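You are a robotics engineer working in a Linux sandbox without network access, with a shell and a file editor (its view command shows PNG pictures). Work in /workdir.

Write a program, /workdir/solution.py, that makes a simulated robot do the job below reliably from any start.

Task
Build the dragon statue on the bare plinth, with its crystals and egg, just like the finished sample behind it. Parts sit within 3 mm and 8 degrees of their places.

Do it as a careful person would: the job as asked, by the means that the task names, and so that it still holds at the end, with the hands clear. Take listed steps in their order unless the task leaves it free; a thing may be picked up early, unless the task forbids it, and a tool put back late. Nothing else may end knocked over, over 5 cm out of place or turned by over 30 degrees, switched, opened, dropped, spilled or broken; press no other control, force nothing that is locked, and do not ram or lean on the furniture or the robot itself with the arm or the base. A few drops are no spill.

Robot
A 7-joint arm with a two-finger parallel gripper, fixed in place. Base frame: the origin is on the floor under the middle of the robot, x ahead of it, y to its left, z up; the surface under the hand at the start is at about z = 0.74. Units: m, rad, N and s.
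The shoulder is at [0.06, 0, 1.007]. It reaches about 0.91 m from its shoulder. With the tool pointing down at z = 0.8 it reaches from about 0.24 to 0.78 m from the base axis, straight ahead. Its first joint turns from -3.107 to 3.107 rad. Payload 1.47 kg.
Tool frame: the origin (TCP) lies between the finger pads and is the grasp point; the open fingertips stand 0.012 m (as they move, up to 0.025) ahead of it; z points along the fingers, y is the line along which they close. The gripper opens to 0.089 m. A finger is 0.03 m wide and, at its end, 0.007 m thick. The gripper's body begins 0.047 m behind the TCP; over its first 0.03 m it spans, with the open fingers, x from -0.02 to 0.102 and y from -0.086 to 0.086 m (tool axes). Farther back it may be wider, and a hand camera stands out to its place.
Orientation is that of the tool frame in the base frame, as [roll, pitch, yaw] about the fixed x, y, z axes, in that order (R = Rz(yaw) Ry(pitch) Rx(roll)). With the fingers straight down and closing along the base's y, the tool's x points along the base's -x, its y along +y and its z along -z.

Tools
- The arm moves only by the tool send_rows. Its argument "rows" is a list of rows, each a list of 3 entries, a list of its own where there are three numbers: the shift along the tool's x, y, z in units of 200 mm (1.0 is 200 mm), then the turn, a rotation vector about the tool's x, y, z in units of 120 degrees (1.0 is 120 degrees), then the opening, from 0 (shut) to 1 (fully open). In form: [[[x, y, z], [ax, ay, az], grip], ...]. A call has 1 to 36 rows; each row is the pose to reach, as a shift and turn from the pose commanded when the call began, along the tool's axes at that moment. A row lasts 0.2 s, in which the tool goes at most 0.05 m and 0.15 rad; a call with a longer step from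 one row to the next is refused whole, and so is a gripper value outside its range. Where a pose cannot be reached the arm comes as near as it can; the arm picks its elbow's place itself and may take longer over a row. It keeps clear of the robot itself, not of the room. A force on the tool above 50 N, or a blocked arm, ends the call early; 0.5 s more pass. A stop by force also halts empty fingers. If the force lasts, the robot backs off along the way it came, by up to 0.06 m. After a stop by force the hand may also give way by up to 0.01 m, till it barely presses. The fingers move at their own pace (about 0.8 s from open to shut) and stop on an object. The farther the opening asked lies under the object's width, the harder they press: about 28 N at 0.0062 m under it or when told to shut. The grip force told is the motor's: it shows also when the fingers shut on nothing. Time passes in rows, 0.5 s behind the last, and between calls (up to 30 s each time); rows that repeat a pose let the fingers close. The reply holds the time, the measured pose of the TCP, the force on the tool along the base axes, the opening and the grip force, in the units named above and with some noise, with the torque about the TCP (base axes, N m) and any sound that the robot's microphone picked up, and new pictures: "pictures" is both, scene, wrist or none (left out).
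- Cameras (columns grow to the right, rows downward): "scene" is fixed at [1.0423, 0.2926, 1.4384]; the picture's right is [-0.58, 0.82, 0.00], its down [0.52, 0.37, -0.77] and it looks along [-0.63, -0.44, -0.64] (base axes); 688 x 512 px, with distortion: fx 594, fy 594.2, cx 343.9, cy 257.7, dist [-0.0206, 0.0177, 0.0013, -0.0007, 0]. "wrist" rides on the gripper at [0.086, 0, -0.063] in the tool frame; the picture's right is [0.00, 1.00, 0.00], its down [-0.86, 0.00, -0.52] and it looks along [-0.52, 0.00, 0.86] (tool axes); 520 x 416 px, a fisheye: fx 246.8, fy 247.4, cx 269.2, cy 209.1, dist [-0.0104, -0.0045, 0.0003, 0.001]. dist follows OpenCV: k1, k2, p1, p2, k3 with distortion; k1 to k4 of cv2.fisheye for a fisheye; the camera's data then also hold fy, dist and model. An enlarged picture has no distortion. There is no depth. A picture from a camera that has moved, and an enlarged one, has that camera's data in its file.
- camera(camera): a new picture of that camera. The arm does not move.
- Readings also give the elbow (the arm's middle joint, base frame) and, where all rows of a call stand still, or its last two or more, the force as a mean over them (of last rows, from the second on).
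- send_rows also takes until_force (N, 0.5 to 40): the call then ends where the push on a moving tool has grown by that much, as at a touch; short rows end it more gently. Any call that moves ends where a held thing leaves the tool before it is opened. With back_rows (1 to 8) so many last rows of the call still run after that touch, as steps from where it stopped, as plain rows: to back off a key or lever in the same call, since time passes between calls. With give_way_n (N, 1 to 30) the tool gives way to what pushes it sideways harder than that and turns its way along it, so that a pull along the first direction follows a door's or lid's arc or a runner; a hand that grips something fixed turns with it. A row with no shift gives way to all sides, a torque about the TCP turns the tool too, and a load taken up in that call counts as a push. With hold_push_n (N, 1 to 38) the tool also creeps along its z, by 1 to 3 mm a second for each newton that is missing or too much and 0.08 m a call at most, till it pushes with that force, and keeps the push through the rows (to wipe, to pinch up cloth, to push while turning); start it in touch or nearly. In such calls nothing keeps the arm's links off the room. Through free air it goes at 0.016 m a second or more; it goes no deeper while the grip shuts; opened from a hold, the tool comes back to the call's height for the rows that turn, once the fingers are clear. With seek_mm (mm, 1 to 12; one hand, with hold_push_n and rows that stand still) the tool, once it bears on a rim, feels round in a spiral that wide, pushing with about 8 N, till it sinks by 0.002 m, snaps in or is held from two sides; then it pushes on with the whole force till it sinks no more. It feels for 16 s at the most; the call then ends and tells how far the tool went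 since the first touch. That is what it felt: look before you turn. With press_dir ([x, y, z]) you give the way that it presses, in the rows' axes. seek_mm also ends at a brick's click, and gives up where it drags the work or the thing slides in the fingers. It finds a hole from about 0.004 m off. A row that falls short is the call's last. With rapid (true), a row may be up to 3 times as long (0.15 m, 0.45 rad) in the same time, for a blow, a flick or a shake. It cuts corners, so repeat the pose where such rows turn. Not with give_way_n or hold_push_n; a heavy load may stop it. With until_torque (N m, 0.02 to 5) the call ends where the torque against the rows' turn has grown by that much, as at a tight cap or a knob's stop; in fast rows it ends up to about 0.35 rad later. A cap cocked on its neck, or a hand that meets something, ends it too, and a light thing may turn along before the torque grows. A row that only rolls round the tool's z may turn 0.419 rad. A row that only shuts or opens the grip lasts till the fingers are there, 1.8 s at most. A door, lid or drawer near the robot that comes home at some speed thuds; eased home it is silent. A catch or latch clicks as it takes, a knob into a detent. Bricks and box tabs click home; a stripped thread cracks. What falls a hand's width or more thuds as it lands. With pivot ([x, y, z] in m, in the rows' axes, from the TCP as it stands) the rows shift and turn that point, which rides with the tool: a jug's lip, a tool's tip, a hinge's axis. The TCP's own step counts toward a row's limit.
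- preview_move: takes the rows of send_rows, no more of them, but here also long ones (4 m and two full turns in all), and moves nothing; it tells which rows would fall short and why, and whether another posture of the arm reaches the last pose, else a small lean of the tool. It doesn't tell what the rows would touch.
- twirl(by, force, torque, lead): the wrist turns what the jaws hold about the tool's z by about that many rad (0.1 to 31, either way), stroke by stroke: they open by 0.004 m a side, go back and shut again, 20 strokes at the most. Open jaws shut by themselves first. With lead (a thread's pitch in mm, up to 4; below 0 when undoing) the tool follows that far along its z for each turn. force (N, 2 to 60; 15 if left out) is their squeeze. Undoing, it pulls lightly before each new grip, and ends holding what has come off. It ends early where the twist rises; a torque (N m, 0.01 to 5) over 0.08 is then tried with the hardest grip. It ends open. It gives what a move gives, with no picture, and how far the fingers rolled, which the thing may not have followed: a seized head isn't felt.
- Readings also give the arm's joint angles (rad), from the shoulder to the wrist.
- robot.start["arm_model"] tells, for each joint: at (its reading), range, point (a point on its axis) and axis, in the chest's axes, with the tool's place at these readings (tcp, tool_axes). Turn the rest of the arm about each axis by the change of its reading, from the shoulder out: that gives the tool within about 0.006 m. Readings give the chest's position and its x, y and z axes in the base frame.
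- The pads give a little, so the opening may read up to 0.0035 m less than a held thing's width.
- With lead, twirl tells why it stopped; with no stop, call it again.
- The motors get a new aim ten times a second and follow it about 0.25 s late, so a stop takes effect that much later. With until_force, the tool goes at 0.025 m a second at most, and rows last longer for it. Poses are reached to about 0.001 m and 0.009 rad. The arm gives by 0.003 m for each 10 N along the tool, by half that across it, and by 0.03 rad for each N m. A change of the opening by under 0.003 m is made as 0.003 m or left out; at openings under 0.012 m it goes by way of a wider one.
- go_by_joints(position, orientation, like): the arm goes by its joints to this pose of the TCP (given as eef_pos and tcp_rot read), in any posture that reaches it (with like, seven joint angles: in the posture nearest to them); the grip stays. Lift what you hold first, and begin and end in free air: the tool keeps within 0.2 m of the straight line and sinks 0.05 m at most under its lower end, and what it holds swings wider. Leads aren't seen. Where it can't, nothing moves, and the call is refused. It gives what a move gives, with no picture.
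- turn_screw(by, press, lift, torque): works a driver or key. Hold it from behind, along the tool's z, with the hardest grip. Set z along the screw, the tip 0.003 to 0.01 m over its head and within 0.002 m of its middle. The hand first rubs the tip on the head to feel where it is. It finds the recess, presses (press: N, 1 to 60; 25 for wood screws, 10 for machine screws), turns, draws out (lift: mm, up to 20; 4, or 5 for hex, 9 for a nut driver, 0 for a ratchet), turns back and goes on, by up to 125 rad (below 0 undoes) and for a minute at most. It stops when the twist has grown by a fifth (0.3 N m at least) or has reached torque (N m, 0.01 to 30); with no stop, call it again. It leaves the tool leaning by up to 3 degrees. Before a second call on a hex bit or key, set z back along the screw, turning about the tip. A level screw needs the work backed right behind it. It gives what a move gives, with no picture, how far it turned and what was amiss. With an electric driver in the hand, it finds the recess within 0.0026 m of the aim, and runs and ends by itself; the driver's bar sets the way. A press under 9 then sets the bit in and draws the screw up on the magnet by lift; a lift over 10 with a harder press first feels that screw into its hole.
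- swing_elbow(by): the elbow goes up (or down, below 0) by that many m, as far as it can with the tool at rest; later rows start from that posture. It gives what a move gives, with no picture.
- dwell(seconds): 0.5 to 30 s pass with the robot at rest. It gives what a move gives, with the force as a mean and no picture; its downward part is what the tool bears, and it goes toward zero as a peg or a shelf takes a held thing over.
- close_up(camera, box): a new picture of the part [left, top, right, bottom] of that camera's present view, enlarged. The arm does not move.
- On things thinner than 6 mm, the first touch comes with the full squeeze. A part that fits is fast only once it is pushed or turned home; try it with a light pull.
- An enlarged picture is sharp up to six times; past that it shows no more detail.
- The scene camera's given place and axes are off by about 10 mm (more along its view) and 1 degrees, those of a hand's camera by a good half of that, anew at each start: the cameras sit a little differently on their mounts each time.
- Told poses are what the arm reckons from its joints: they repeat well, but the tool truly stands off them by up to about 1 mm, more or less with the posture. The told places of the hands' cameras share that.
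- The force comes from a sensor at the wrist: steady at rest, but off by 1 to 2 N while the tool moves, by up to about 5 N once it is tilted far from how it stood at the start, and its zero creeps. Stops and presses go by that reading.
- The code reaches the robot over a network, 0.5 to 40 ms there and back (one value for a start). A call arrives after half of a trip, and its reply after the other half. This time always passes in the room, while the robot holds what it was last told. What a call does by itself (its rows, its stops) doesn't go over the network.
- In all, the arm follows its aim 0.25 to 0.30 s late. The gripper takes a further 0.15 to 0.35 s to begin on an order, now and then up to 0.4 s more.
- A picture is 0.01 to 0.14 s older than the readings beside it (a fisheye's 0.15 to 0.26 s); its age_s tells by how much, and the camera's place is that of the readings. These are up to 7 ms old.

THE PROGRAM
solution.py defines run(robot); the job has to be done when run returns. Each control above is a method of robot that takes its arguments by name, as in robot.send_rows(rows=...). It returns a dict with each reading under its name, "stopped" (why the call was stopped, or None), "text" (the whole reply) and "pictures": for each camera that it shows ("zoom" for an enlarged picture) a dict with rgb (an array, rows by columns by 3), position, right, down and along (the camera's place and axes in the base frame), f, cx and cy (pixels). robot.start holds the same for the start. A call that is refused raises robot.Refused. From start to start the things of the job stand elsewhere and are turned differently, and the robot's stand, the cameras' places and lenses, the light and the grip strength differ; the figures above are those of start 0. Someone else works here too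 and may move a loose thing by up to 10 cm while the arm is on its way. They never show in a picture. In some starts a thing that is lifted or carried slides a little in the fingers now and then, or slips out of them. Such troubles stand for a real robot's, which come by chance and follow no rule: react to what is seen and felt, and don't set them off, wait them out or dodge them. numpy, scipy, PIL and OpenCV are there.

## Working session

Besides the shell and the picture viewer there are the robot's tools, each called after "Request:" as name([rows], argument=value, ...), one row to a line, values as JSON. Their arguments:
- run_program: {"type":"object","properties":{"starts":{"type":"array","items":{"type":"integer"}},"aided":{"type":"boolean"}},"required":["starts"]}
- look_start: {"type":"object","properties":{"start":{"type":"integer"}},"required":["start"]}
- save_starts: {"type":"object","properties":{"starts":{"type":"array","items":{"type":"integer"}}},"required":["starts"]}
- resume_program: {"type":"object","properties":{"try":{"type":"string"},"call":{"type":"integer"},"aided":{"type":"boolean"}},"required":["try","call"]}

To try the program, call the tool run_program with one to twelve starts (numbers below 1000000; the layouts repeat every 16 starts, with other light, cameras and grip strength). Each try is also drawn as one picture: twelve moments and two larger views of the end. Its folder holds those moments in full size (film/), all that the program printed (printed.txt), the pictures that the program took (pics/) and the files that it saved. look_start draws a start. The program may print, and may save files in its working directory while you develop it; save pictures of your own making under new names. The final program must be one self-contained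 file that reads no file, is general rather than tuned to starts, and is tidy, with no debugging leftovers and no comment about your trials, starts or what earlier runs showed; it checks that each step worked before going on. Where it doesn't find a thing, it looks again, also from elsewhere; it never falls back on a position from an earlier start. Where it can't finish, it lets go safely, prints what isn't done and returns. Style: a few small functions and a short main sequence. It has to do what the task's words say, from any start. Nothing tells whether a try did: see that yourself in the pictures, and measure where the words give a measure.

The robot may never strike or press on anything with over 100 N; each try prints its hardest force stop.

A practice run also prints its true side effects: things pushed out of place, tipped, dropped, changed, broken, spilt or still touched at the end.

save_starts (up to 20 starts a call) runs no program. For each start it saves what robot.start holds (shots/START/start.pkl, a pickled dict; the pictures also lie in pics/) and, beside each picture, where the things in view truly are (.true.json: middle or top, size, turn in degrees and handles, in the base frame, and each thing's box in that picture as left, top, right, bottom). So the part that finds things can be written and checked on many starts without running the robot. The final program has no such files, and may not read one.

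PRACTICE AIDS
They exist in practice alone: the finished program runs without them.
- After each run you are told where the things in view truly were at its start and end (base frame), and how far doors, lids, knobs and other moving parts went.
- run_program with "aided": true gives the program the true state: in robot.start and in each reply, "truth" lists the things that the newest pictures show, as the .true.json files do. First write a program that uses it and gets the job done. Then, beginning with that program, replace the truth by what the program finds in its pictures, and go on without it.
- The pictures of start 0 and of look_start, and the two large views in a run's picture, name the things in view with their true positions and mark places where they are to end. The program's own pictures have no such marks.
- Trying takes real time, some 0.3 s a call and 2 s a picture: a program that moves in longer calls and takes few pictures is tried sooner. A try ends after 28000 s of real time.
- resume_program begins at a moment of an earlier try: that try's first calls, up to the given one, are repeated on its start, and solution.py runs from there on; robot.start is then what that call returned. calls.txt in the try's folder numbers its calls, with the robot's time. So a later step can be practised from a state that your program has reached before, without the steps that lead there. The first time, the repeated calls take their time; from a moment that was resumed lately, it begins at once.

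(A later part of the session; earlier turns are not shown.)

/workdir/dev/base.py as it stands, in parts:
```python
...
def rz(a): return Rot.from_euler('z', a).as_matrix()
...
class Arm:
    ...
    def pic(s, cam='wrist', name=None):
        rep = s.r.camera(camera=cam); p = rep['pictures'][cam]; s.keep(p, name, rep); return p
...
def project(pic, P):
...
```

View /workdir/v/a.png

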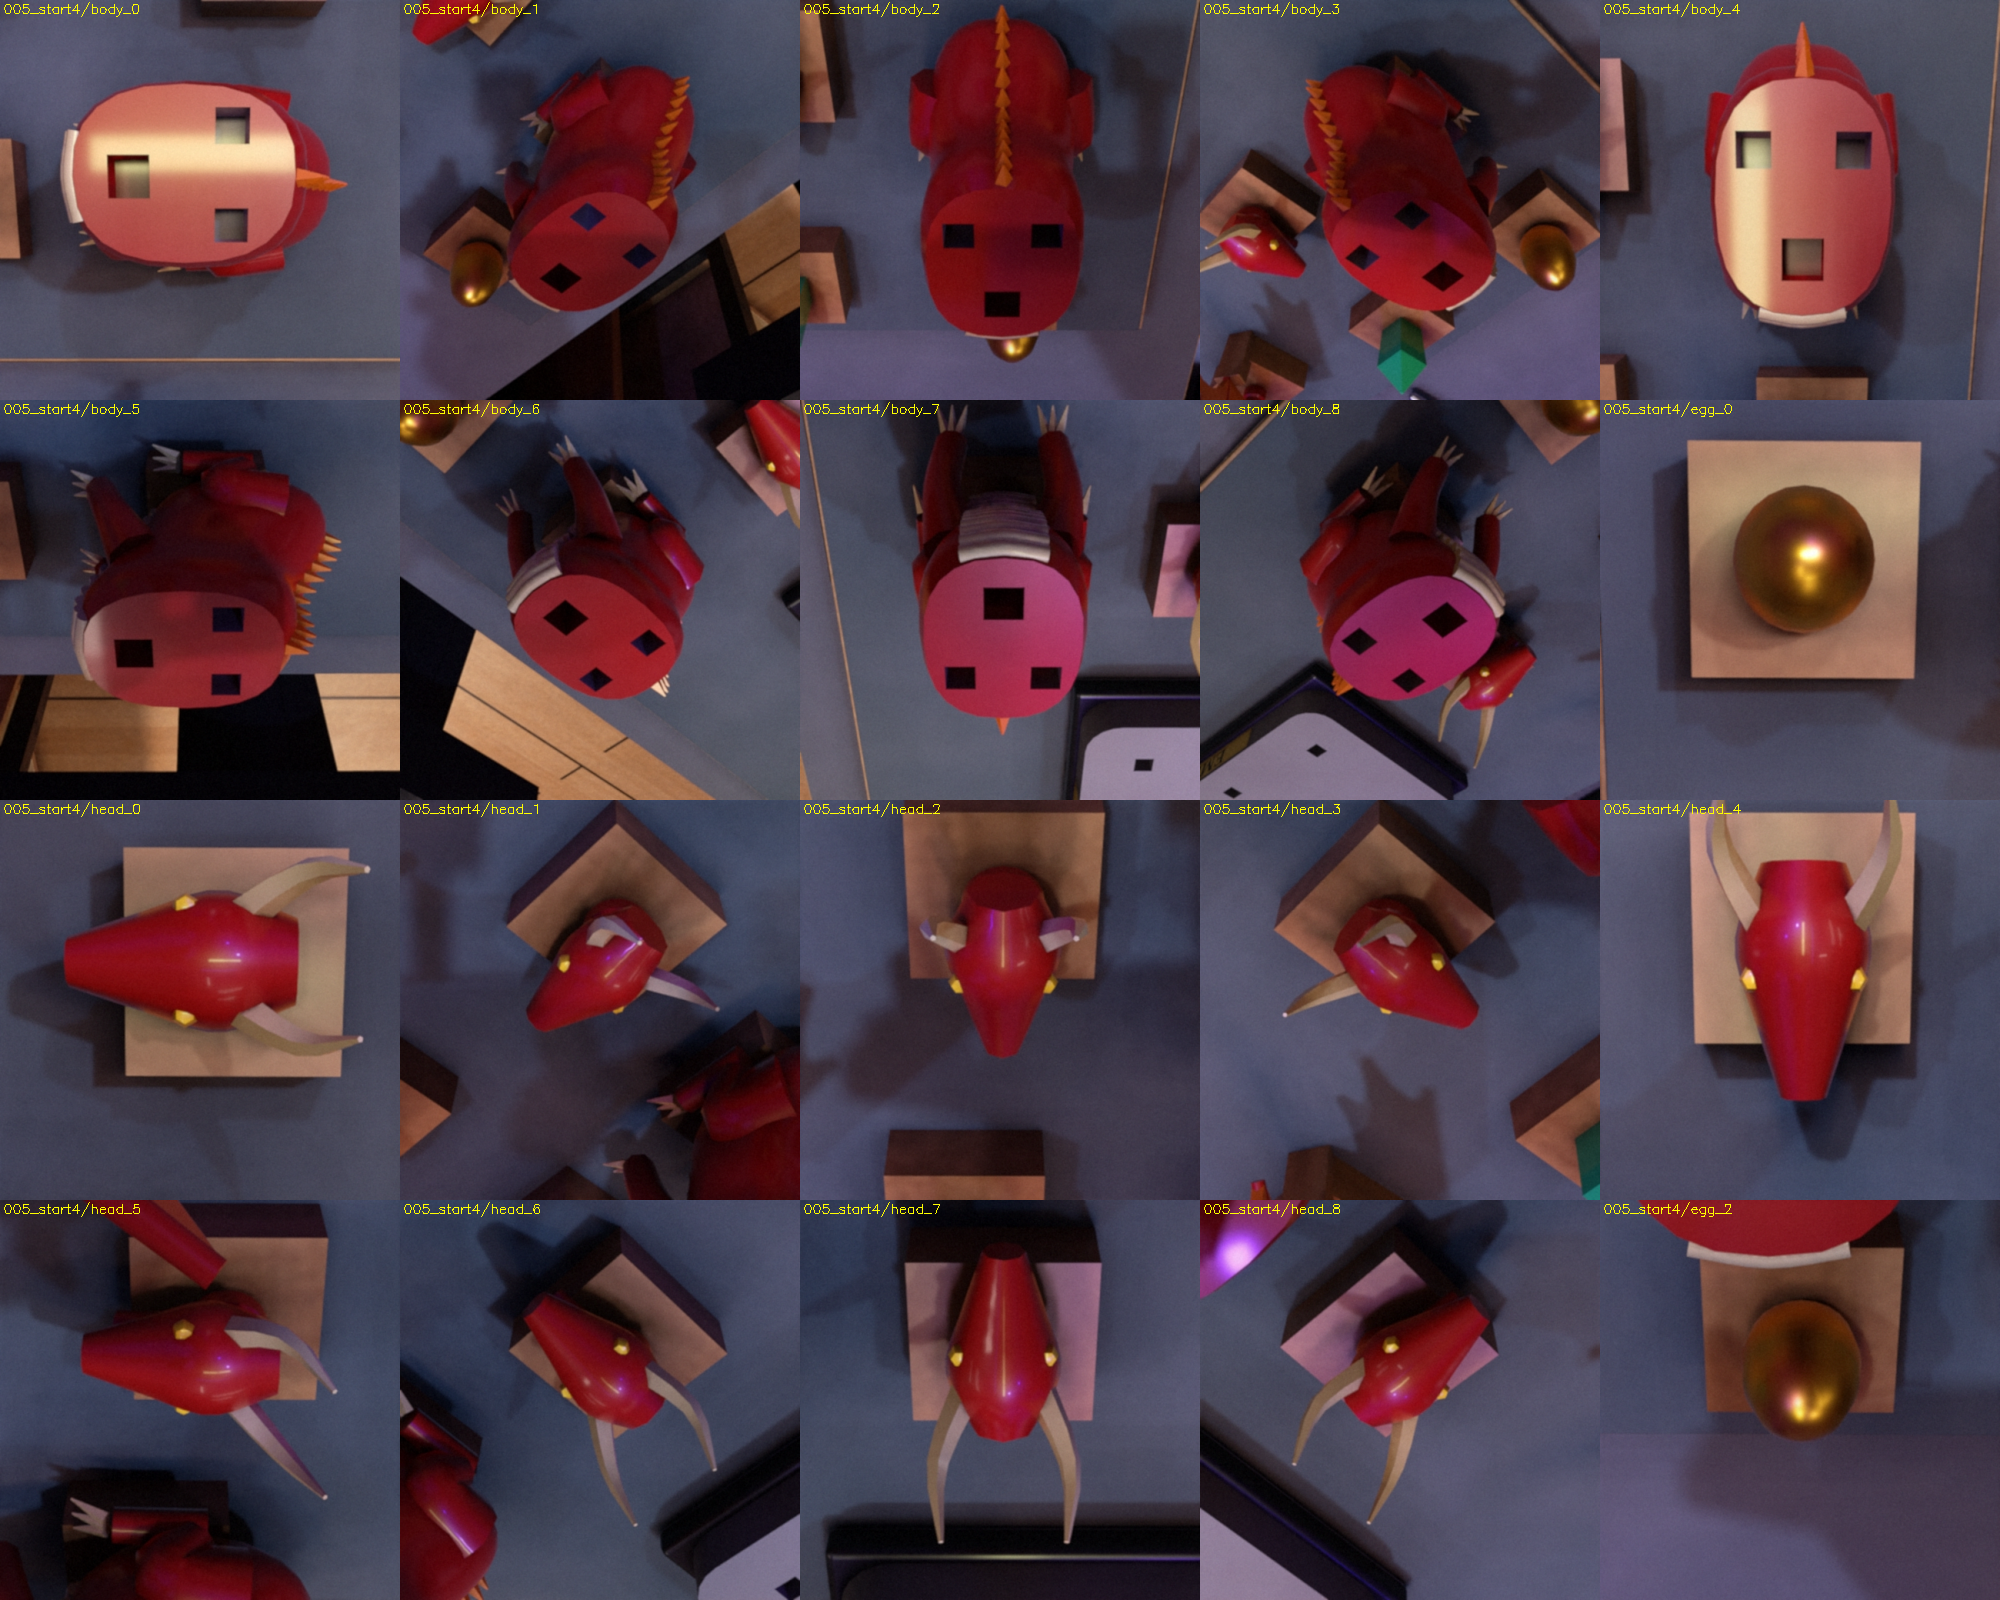

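View /workdir/v/b.png

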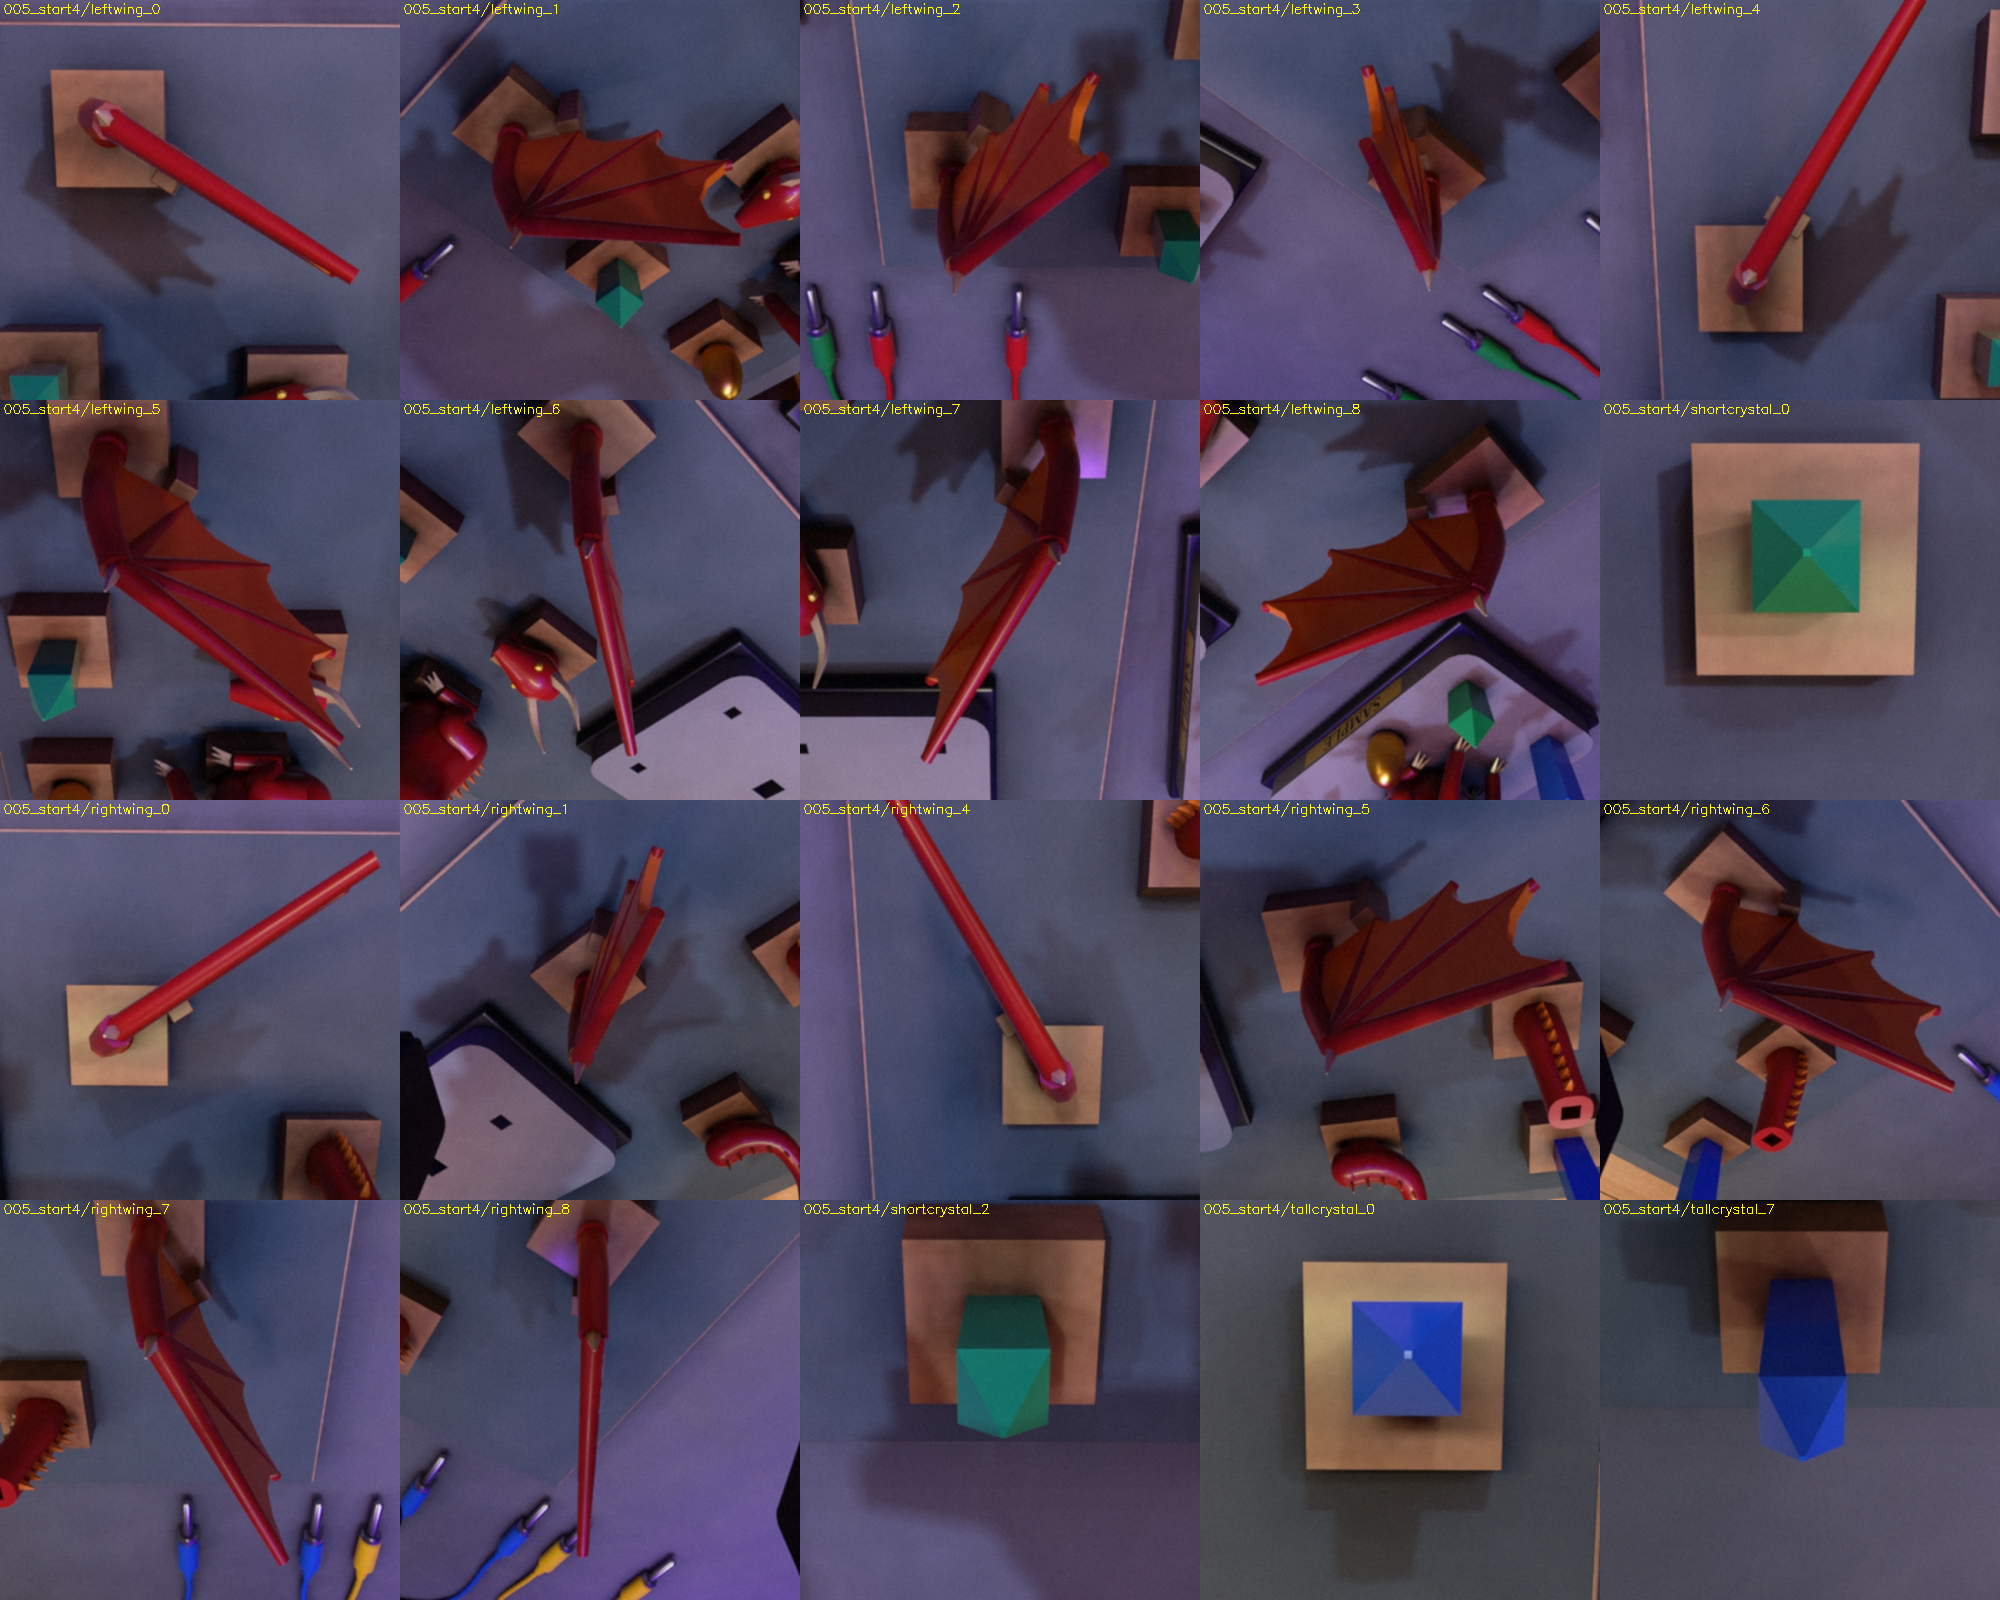

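View /workdir/v/c.png

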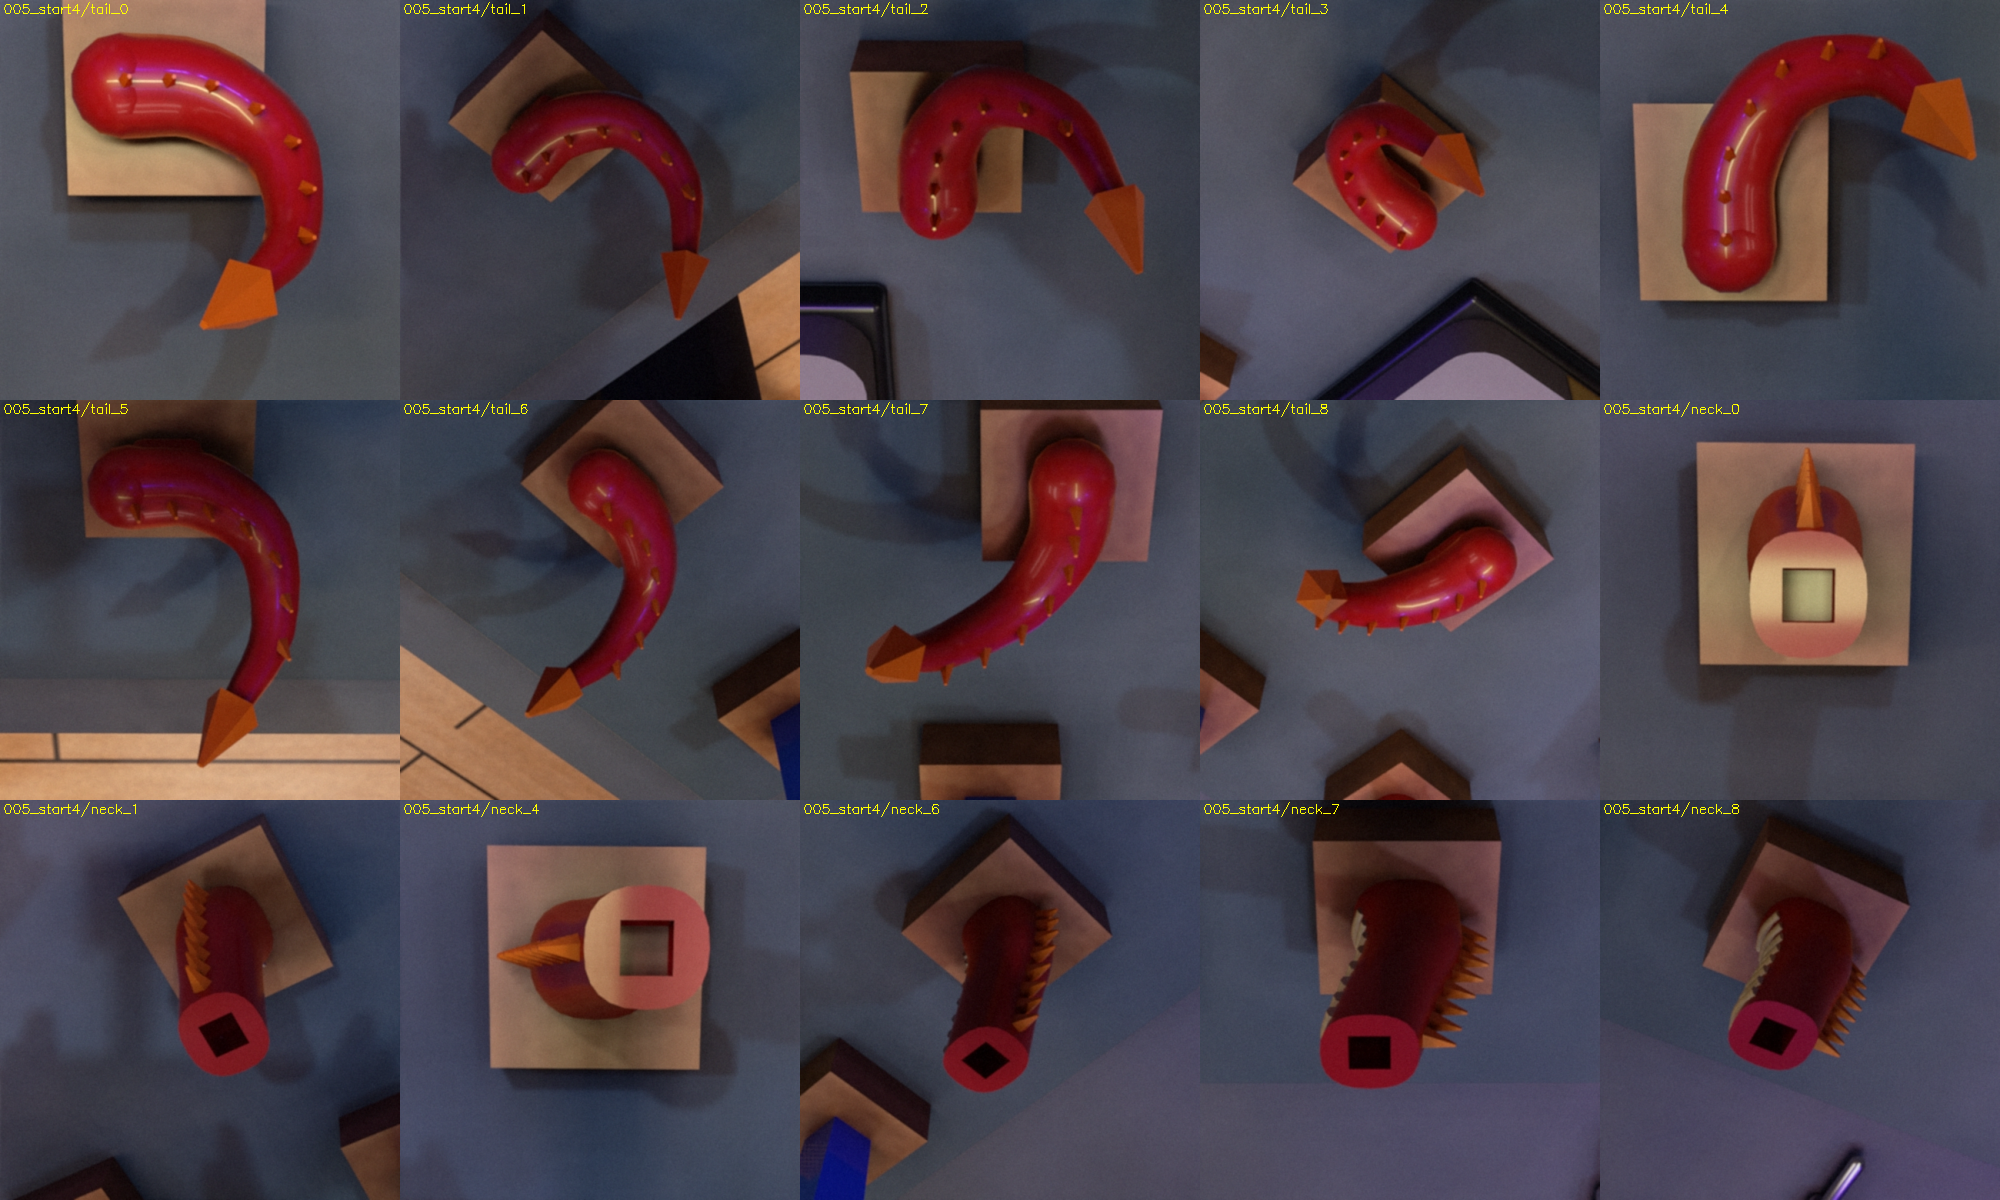

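```bash
cd /workdir; cat > dev/vis.py <<'EOF'
import sys; sys.path.insert(0,'/workdir/dev')
from base import *
from scipy.optimize import least_squares
def load(f): return pickle.load(open(f,'rb'))
def fixed(pic, cal):
    """cal: shift (3) and turn (3) in camera axes, focal scale"""
    A = np.array([pic['right'], pic['down'], pic['along']]); q = dict(pic)
    u,_,vt = np.linalg.svd(A); A = u@vt
    q['position'] = pic['position'] + A.T @ cal[:3]
    q['right'], q['down'], q['along'] = Rot.from_rotvec(cal[3:6]).as_matrix().T @ A
    if len(cal) > 6:
        q['f'] = pic['f'] * (1 + cal[6])
        if 'fy' in pic: q['fy'] = pic['fy'] * (1 + cal[6])
    return q
def sample(pic, P):
    u = project(pic, P.reshape(-1, 3)).astype(np.float32).reshape(P.shape[0], -1, 2)
    return cv2.remap(pic['rgb'].astype(np.float32), u[..., 0], u[..., 1], cv2.INTER_LINEAR, borderMode=cv2.BORDER_CONSTANT, borderValue=(np.nan,)*3).reshape(P.shape)
def ortho(pic, o, ex, ey, w, h, res):
    X, Y = np.meshgrid((np.arange(w) - (w-1)/2) * res, (np.arange(h) - (h-1)/2) * res)
    return np.nan_to_num(sample(pic, np.asarray(o) + X[..., None] * np.asarray(ex) + Y[..., None] * np.asarray(ey))).astype(np.uint8)
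def rect(cx, cy, sx, sy, z, n=5, frac=0.7):
    t = np.linspace(-frac, frac, n) / 2; P = []; N = []
    for d in ((1, 0), (-1, 0), (0, 1), (0, -1)):
        for k in t:
            P.append([cx + d[0]*sx/2 + abs(d[1])*k*sx, cy + d[1]*sy/2 + abs(d[0])*k*sy, z]); N.append([*d, 0])
    return np.array(P), np.array(N, float)
def hits(pic, P, N, reach, step=None, lin=False):
    step = step or reach / 15
    s = np.arange(-reach, reach + 1e-9, step); T = np.cross(N, [0, 0, 1.])
    im = sum(sample(pic, P[:, None] + s[None, :, None] * N[:, None] + t * T[:, None]) for t in (-0.0005, 0, 0.0005)) / 3
    if lin: im = (im/255)**2.2*255
    from scipy.ndimage import gaussian_filter1d
    g = np.linalg.norm(gaussian_filter1d(im, max(1, 0.0003/step), axis=1, order=1, mode='nearest'), axis=2)
    ok = np.isfinite(g).all(1); g = np.nan_to_num(g)
    k = np.clip(g.argmax(1), 1, len(s) - 2); i = np.arange(len(P)); a, b, c = g[i, k-1], g[i, k], g[i, k+1]
    d = s[k] + step * 0.5 * (a - c) / np.minimum(a - 2*b + c, -1e-9)
    ok &= (b >= a) & (b >= c) & (b/step*0.001 > 6)
    return project(pic, P + d[:, None] * N), ok, d
def rays(pic, u):
    A = np.array([pic['right'], pic['down'], pic['along']])
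    xy = (np.atleast_2d(u) - [pic['cx'], pic['cy']]) / [pic['f'], pic.get('fy', pic['f'])]
    return np.c_[xy, np.ones(len(xy))] @ A
def on_plane(pic, u, z):
    d = rays(pic, u); return pic['position'] + d * ((z - pic['position'][2]) / d[:, 2])[:, None]
EOF
cat > dev/t1.py <<'EOF'
from vis import *
ims=[]
for k in (1,3,5,8):
    p=load(f'runs/005_start4/pl_{k:02d}.pkl')
    im=ortho(p,[0.54,-0.14,0.784],[0,-1,0],[-1,0,0],880,600,0.00025).copy()
    for y in range(-100,101,10): cv2.line(im,(440-y*4,0),(440-y*4,8 if y%50 else 600),(255,255,0),1)
    for x in range(-70,71,10): cv2.line(im,(0,300-x*4),(8 if x%50 else 880,300-x*4),(255,255,0),1)
    ims.append(im[:,:,::-1])
cv2.imwrite('v/a.png',np.vstack([np.hstack(ims[:2]),np.hstack(ims[2:])]))
EOF
python3 dev/t1.py
```

```text
(no output)
```

View /workdir/v/a.png

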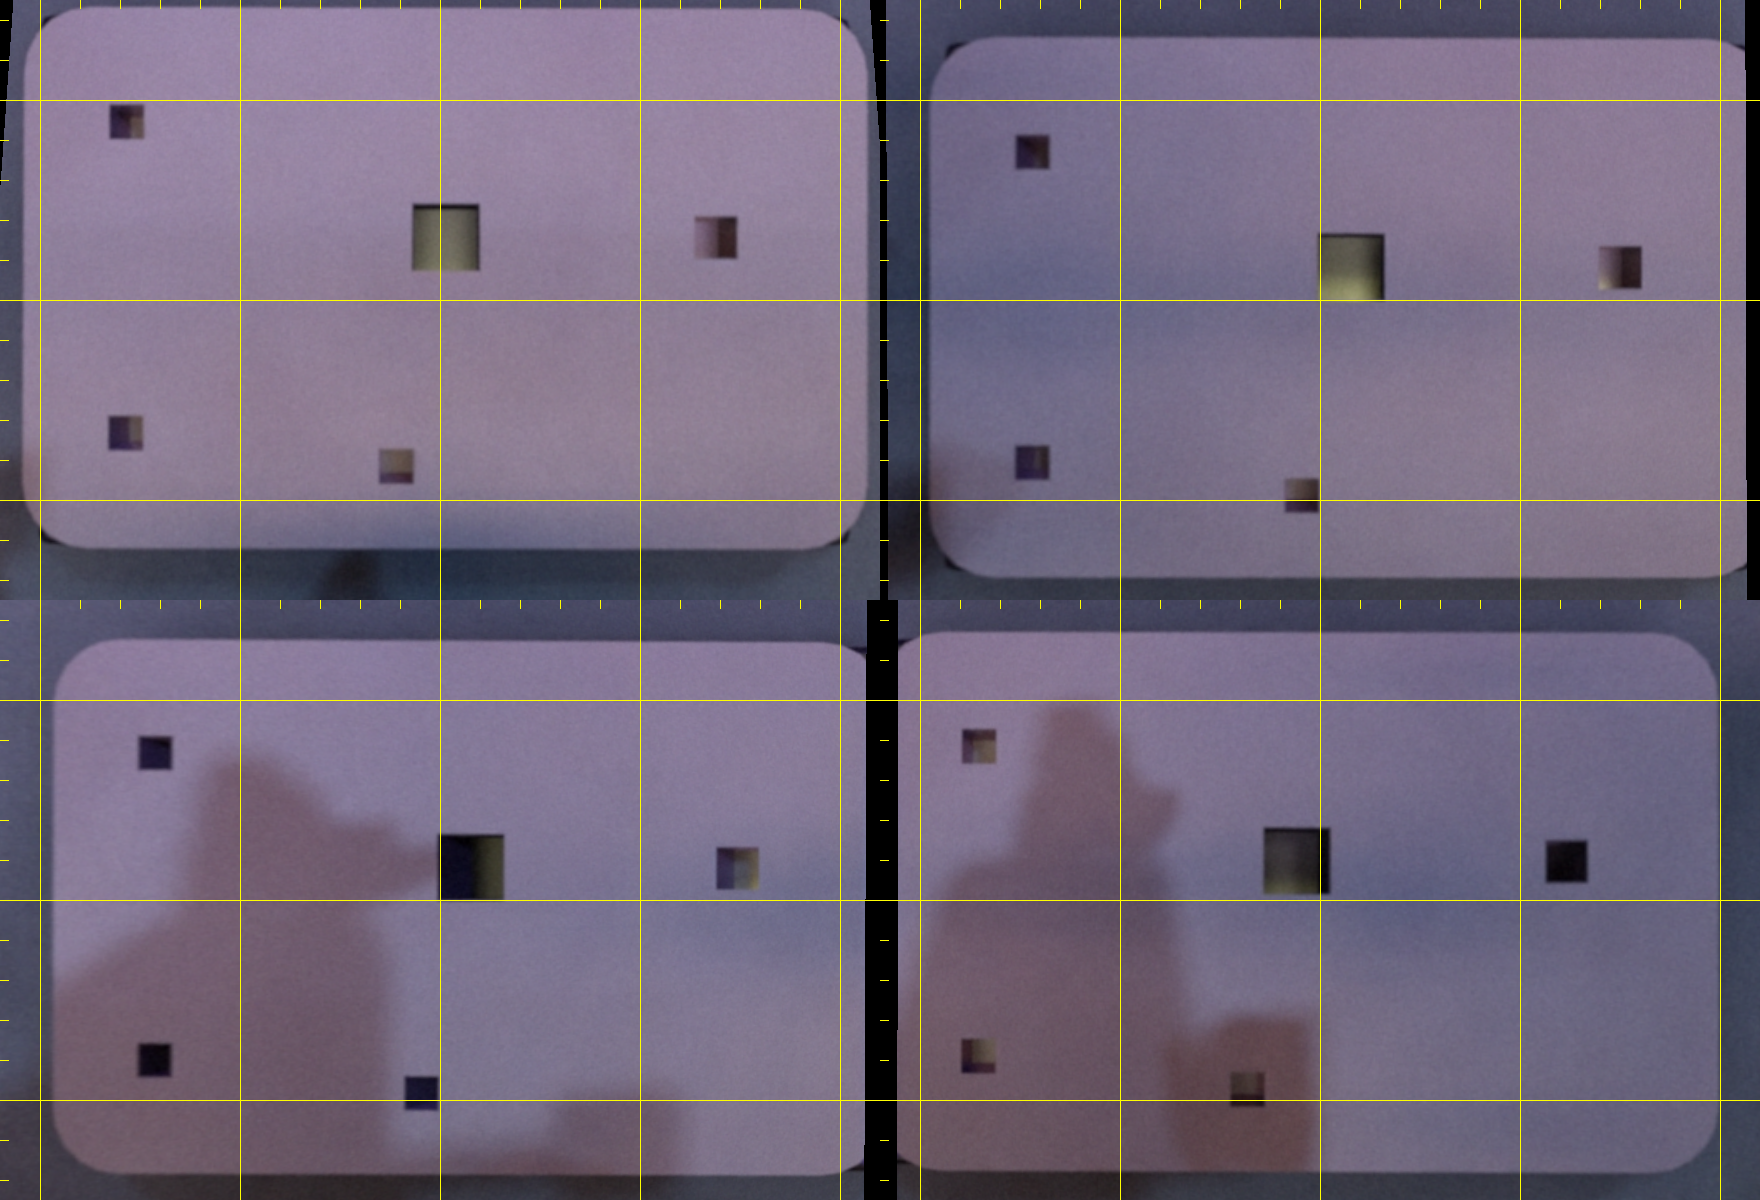

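```bash
cd /workdir; cat > dev/t2.py <<'EOF'
from vis import *
np.set_printoptions(precision=3, suppress=True, linewidth=150)
pics=[load(f'runs/005_start4/pl_{k:02d}.pkl') for k in range(11)]
G0=np.array([[.010,0,.016],[.010,-.066,.0104],[.038,.078,.0084],[-.038,.078,.0084],[-.046,.012,.0084]])
def model(G,S):
    a=[rect(x,y,s,s,0,3,.5) for x,y,s in G]+[rect(S[2],S[3],S[0],S[1],0,9,.7)]
    return np.vstack([p for p,n in a]),np.vstack([n for p,n in a])
S0=np.array([.132,.206,0,0])
def unpack(x): return x[:7], x[7:11], G0+np.r_[0,0,x[11:24]].reshape(5,3), S0+x[24:28]
def world(x):
    cal,pose,G,S=unpack(x); P,N=model(G,S); R=rz(pose[3]); return P@R.T+pose[:3], N@R.T
x=np.zeros(28); x[7:10]=[.54,-.14,.784]
offs=[]
for p in pics:
    im=ortho(p,x[7:10],[1,0,0],[0,1,0],320,480,0.0005).astype(np.float32).mean(2)
    t=np.ones((420,260),np.float32)
    for a,b,s in G0: t[int(round(209.5+(b-s/2)/.0005)):int(round(209.5+(b+s/2)/.0005)),int(round(129.5+(a-s/2)/.0005)):int(round(129.5+(a+s/2)/.0005))]=0
    hp=lambda a:a-cv2.GaussianBlur(a,(0,0),8)
    r=cv2.matchTemplate(hp(im),hp(t),cv2.TM_CCORR); _,_,_,l=cv2.minMaxLoc(r); offs.append(np.r_[(np.array(l)-30)*.0005,0])
print(np.array(offs)*1000)
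def solve(x,free,obs):
    def res(y):
        z=x.copy(); z[free]=y; P,N=world(z); r=[]
        for p,(u,ok) in zip(pics,obs):
            q=fixed(p,z[:7]); r.append((((on_plane(q,u,z[9])-P)*N).sum(1))[ok])
        return np.concatenate(r)*1000
    s=least_squares(res,x[free],loss='cauchy',f_scale=0.3,x_scale=1e-3); z=x.copy(); z[free]=s.x; return z,s.fun
P,N=world(x); obs=[hits(p,P+o,N,.003)[:2] for p,o in zip(pics,offs)]
x,r=solve(x,list(range(6))+[7,8,9,10],obs)
for name,free in [('rigid',list(range(6))+[7,8,9,10]),('geom',list(range(6))+[7,8,9]+list(range(11,28))),('geom+f',list(range(7))+[7,8,9]+list(range(11,28)))]:
    if name=='geom': x[10]=0
    for it in range(2):
        P,N=world(x); obs=[hits(fixed(p,x[:7]),P,N,.0015)[:2] for p in pics]
        x,r=solve(x,free,obs)
    cal,pose,G,S=unpack(x); print(name,'cal',cal*1000,'pose',pose*1000,'mad',np.median(abs(r)),len(r)); print(G*1000,S*1000)
    P,N=world(x)
    for p,(u,ok) in zip(pics,obs):
        e=((on_plane(fixed(p,x[:7]),u,x[9])-P)*N).sum(1)*1000; ok=ok&(abs(e)<1); A=np.c_[N[:,:2],np.cross(P-x[7:10],N)[:,2]*10][ok]; s=np.linalg.lstsq(A,e[ok],rcond=None)[0]; print('   ',s,np.median(abs(e[ok]-A@s)).round(3),ok.sum())
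    if name=='geom': np.save('dev/cal4.npy',x[:6])
EOF
python3 dev/t2.py
```

```text
[[ 7.  -1.5  0. ]
 [ 6.  -1.   0. ]
 [ 3.5 -6.   0. ]
 [-1.5 -8.   0. ]
 [-7.  -5.   0. ]
 [-2.  -7.   0. ]
 [ 6.  -3.   0. ]
 [ 5.5  5.   0. ]
 [ 0.   6.   0. ]
 [-6.   5.5  0. ]
 [ 0.5  8.   0. ]]
rigid cal [-1.289  6.171  7.749  3.269  2.478 -2.306  0.   ] pose [ 538.846 -140.601  782.874    0.427] mad 0.1303084571742505 1020
[[ 10.    0.   16. ]
 [ 10.  -66.   10.4]
 [ 38.   78.    8.4]
 [-38.   78.    8.4]
 [-46.   12.    8.4]] [132. 206.   0.   0.]
    [-0.009 -0.131 -0.018] 0.108 92
    [-0.005 -0.039  0.011] 0.071 96
    [ 0.109  0.167 -0.115] 0.193 96
    [0.038 0.11  0.09 ] 0.099 86
    [ 0.216 -0.117 -0.035] 0.128 96
    [-0.156 -0.081 -0.079] 0.082 87
    [-0.062  0.063  0.01 ] 0.158 93
    [-0.091 -0.057 -0.027] 0.131 96
    [-0.093  0.169  0.036] 0.087 87
    [-0.106 -0.055  0.074] 0.139 96
    [ 0.24   0.191 -0.033] 0.117 87
geom cal [-1.407  6.261  7.452  3.404  2.883 -1.95   0.   ] pose [ 538.853 -140.524  782.774    0.   ] mad 0.11132474501693995 1020
[[ 10.      0.     16.28 ]
 [ 10.05  -66.112  10.172]
 [ 38.009  78.013   8.194]
 [-38.065  77.995   8.171]
 [-46.022  11.977   8.226]] [132.415 206.425  -0.025  -0.073]
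    [ 0.04  -0.158  0.001] 0.066 93
    [-0.008 -0.056  0.006] 0.056 96
    [ 0.051  0.216 -0.12 ] 0.148 96
    [0.031 0.055 0.082] 0.059 86
    [ 0.207 -0.122 -0.028] 0.101 96
    [-0.171 -0.032 -0.079] 0.05 87
    [-0.043  0.05   0.005] 0.112 93
    [-0.028 -0.022 -0.014] 0.089 96
    [-0.108  0.111  0.033] 0.075 87
    [-0.104 -0.057  0.084] 0.101 96
    [ 0.223  0.181 -0.021] 0.093 87
geom+f cal [-1.405  6.298  7.615  3.54   2.877 -1.957 -0.883] pose [ 538.855 -140.526  782.778    0.   ] mad 0.11298063582736162 1020
[[ 10.      0.     16.285]
 [ 10.049 -66.121  10.174]
 [ 38.01   78.021   8.199]
 [-38.072  78.003   8.173]
 [-46.03   11.979   8.228]] [132.429 206.447  -0.028  -0.069]
    [ 0.046 -0.157 -0.001] 0.07 93
    [-0.005 -0.054  0.006] 0.056 96
    [ 0.05   0.223 -0.123] 0.149 96
    [0.031 0.053 0.084] 0.059 86
    [ 0.204 -0.122 -0.027] 0.098 96
    [-0.171 -0.033 -0.078] 0.048 87
    [-0.053  0.053  0.006] 0.108 93
    [-0.022 -0.018 -0.011] 0.1 96
    [-0.108  0.108  0.033] 0.072 87
    [-0.106 -0.057  0.082] 0.108 96
    [ 0.225  0.169 -0.021] 0.092 87
```

```bash
cd /workdir; cat > dev/t3.py <<'EOF'
from vis import *
np.set_printoptions(precision=2, suppress=True, linewidth=150)
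cal=np.load('dev/cal4.npy'); O=np.array([.53885,-.1405,.7828])
def pics(n): return [fixed(load(f'runs/005_start4/{n}_{k}.pkl'),cal) for k in range(9)]
ims=[]
for n,c,z in [('body',(-.105,.2),.064),('neck',(-.012,-.27),.04),('neck',(-.012,-.27),-.008),('head',(-.02,.185),-.008),('tail',(-.09,-.17),-.008),('leftwing',(.09,.26),-.008),('rightwing',(.05,-.17),-.008),('egg',(-.11,.295),-.008)]:
    ps=pics(n); o=O+[*c,z]
    a=[ortho(p,o,[0,-1,0],[-1,0,0],400,400,0.0002) for p in ps]
    im=np.median(np.array(a),axis=0).astype(np.uint8).copy()
    for t in range(-40,41,10):
        cv2.line(im,(200+t*5,0),(200+t*5,400 if t==0 else 8),(255,255,0),1); cv2.line(im,(0,200+t*5),(400 if t==0 else 8,200+t*5),(255,255,0),1)
    ims.append(im[:,:,::-1])
cv2.imwrite('v/a.png',np.vstack([np.hstack(ims[:4]),np.hstack(ims[4:])]))
EOF
python3 dev/t3.py
```

```text
(no output)
```

View /workdir/v/a.png

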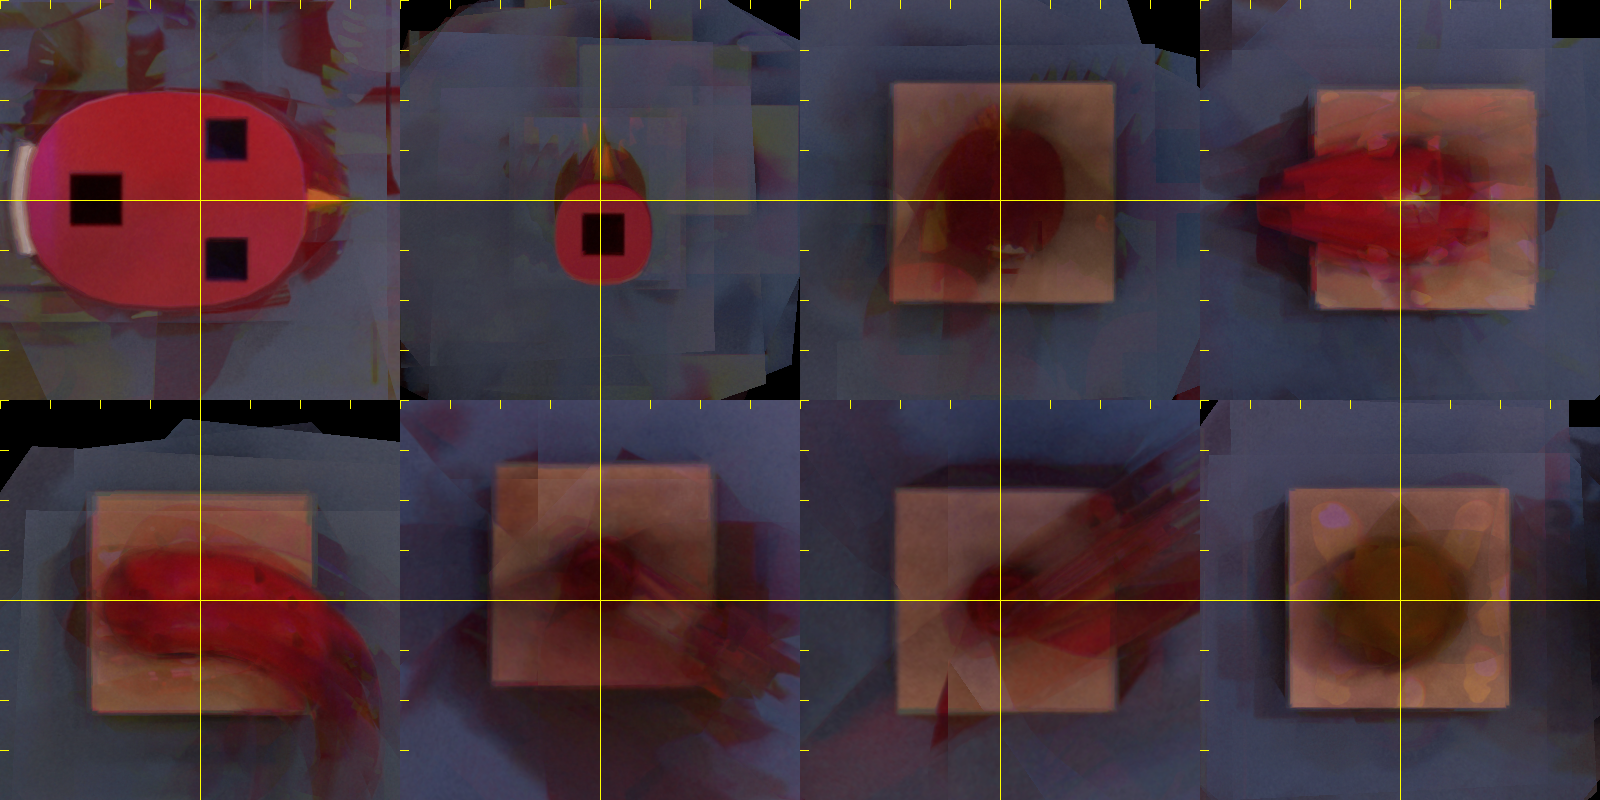

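```bash
cd /workdir; cat > dev/t4.py <<'EOF'
from vis import *
np.set_printoptions(precision=2, suppress=True, linewidth=150)
cal=np.load('dev/cal4.npy'); O=np.array([.53885,-.1405,.7828])
def pics(n): return [fixed(load(f'runs/005_start4/{n}_{k}.pkl'),cal) for k in range(9)]
def fit(n,c,z,s):
    ps=pics(n); x=np.array([*c,z,s,s,0.])
    def w(x):
        P,N=rect(0,0,x[3],x[4],0,9,.8 if s>.02 else .6); R=rz(x[5]); return P@R.T+O+x[:3],N@R.T
    for reach in (.002,.001,.001):
        P,N=w(x); obs=[hits(p,P,N,reach)[:2] for p in ps]
        def res(x):
            P,N=w(x); return 1000*np.concatenate([((on_plane(p,u,P[0,2])-P)*N).sum(1)[ok] for p,(u,ok) in zip(ps,obs)])
        r=least_squares(res,x,loss='cauchy',f_scale=.2,x_scale=1e-3); x=r.x
    print('%-14s'%n,x[:5]*1000,'deg %.2f'%np.degrees(x[5]),'mad %.2f'%np.median(abs(r.fun)),len(r.fun))
for a in [('body',(-.105,.221),.064,.0104),('body',(-.093,.195),.064,.0084),('body',(-.117,.195),.064,.0084),('neck',(-.0185,-.2705),.04,.0084),('neck',(-.01,-.27),-.008,.044),('head',(-.02,.18),-.008,.044),('tail',(-.09,-.17),-.008,.044),('leftwing',(.095,.26),-.008,.044),('rightwing',(.05,-.17),-.008,.044),('egg',(-.11,.295),-.008,.044),('shortcrystal',(-.01,.29),-.008,.044),('tallcrystal',(-.11,-.29),-.008,.044)]: fit(*a)
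EOF
python3 dev/t4.py
cat > dev/t5.py <<'EOF'
from vis import *
cal=np.load('dev/cal4.npy'); O=np.array([.53885,-.1405,.7828])
def pics(n): return [fixed(load(f'runs/005_start4/{n}_{k}.pkl'),cal) for k in range(9)]
rows=[]
for n in ('body','head','tail','leftwing','neck'):
    r=[]
    for p in pics(n)[::2]:
        c=cv2.GaussianBlur(p['rgb'].astype(np.float32),(0,0),1.2)
        v=(c[...,0]-c[...,1])/(c[...,0]+c[...,1]+8)
        r.append(cv2.resize(cv2.applyColorMap(np.clip(v*255,0,255).astype(np.uint8),cv2.COLORMAP_TURBO),(300,300)))
    rows.append(np.hstack(r))
cv2.imwrite('v/a.png',np.vstack(rows))
EOF
python3 dev/t5.py
```

```text
body           [-104.99  220.69   64.22   10.33   10.34] deg 0.02 mad 0.12 324
body           [-92.97 194.69  64.19   8.32   8.33] deg 0.06 mad 0.12 324
body           [-116.97  194.69   64.19    8.29    8.35] deg 0.05 mad 0.14 324
neck           [ -18.7  -270.71   40.59    8.44    8.45] deg -0.15 mad 0.10 324
neck           [ -10.72 -270.7    -9.41   44.13   44.14] deg -0.18 mad 0.10 304
head           [-19.93 179.97 -10.04  44.2   44.27] deg -0.01 mad 0.18 297
tail           [ -90.71 -170.37  -10.05   44.21   44.25] deg 0.07 mad 0.19 286
leftwing       [ 95.17 259.78  -9.64  44.25  44.23] deg 0.02 mad 0.09 248
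rightwing      [  49.64 -170.66   -9.42   44.34   44.08] deg 0.03 mad 0.15 259
egg            [-109.69  295.09   -9.26   44.12   44.07] deg -0.07 mad 0.12 319
shortcrystal   [ -9.77 289.92  -9.56  44.19  44.21] deg -0.04 mad 0.07 313
tallcrystal    [-110.82 -290.45   -9.8    44.22   44.23] deg -0.10 mad 0.16 299
```

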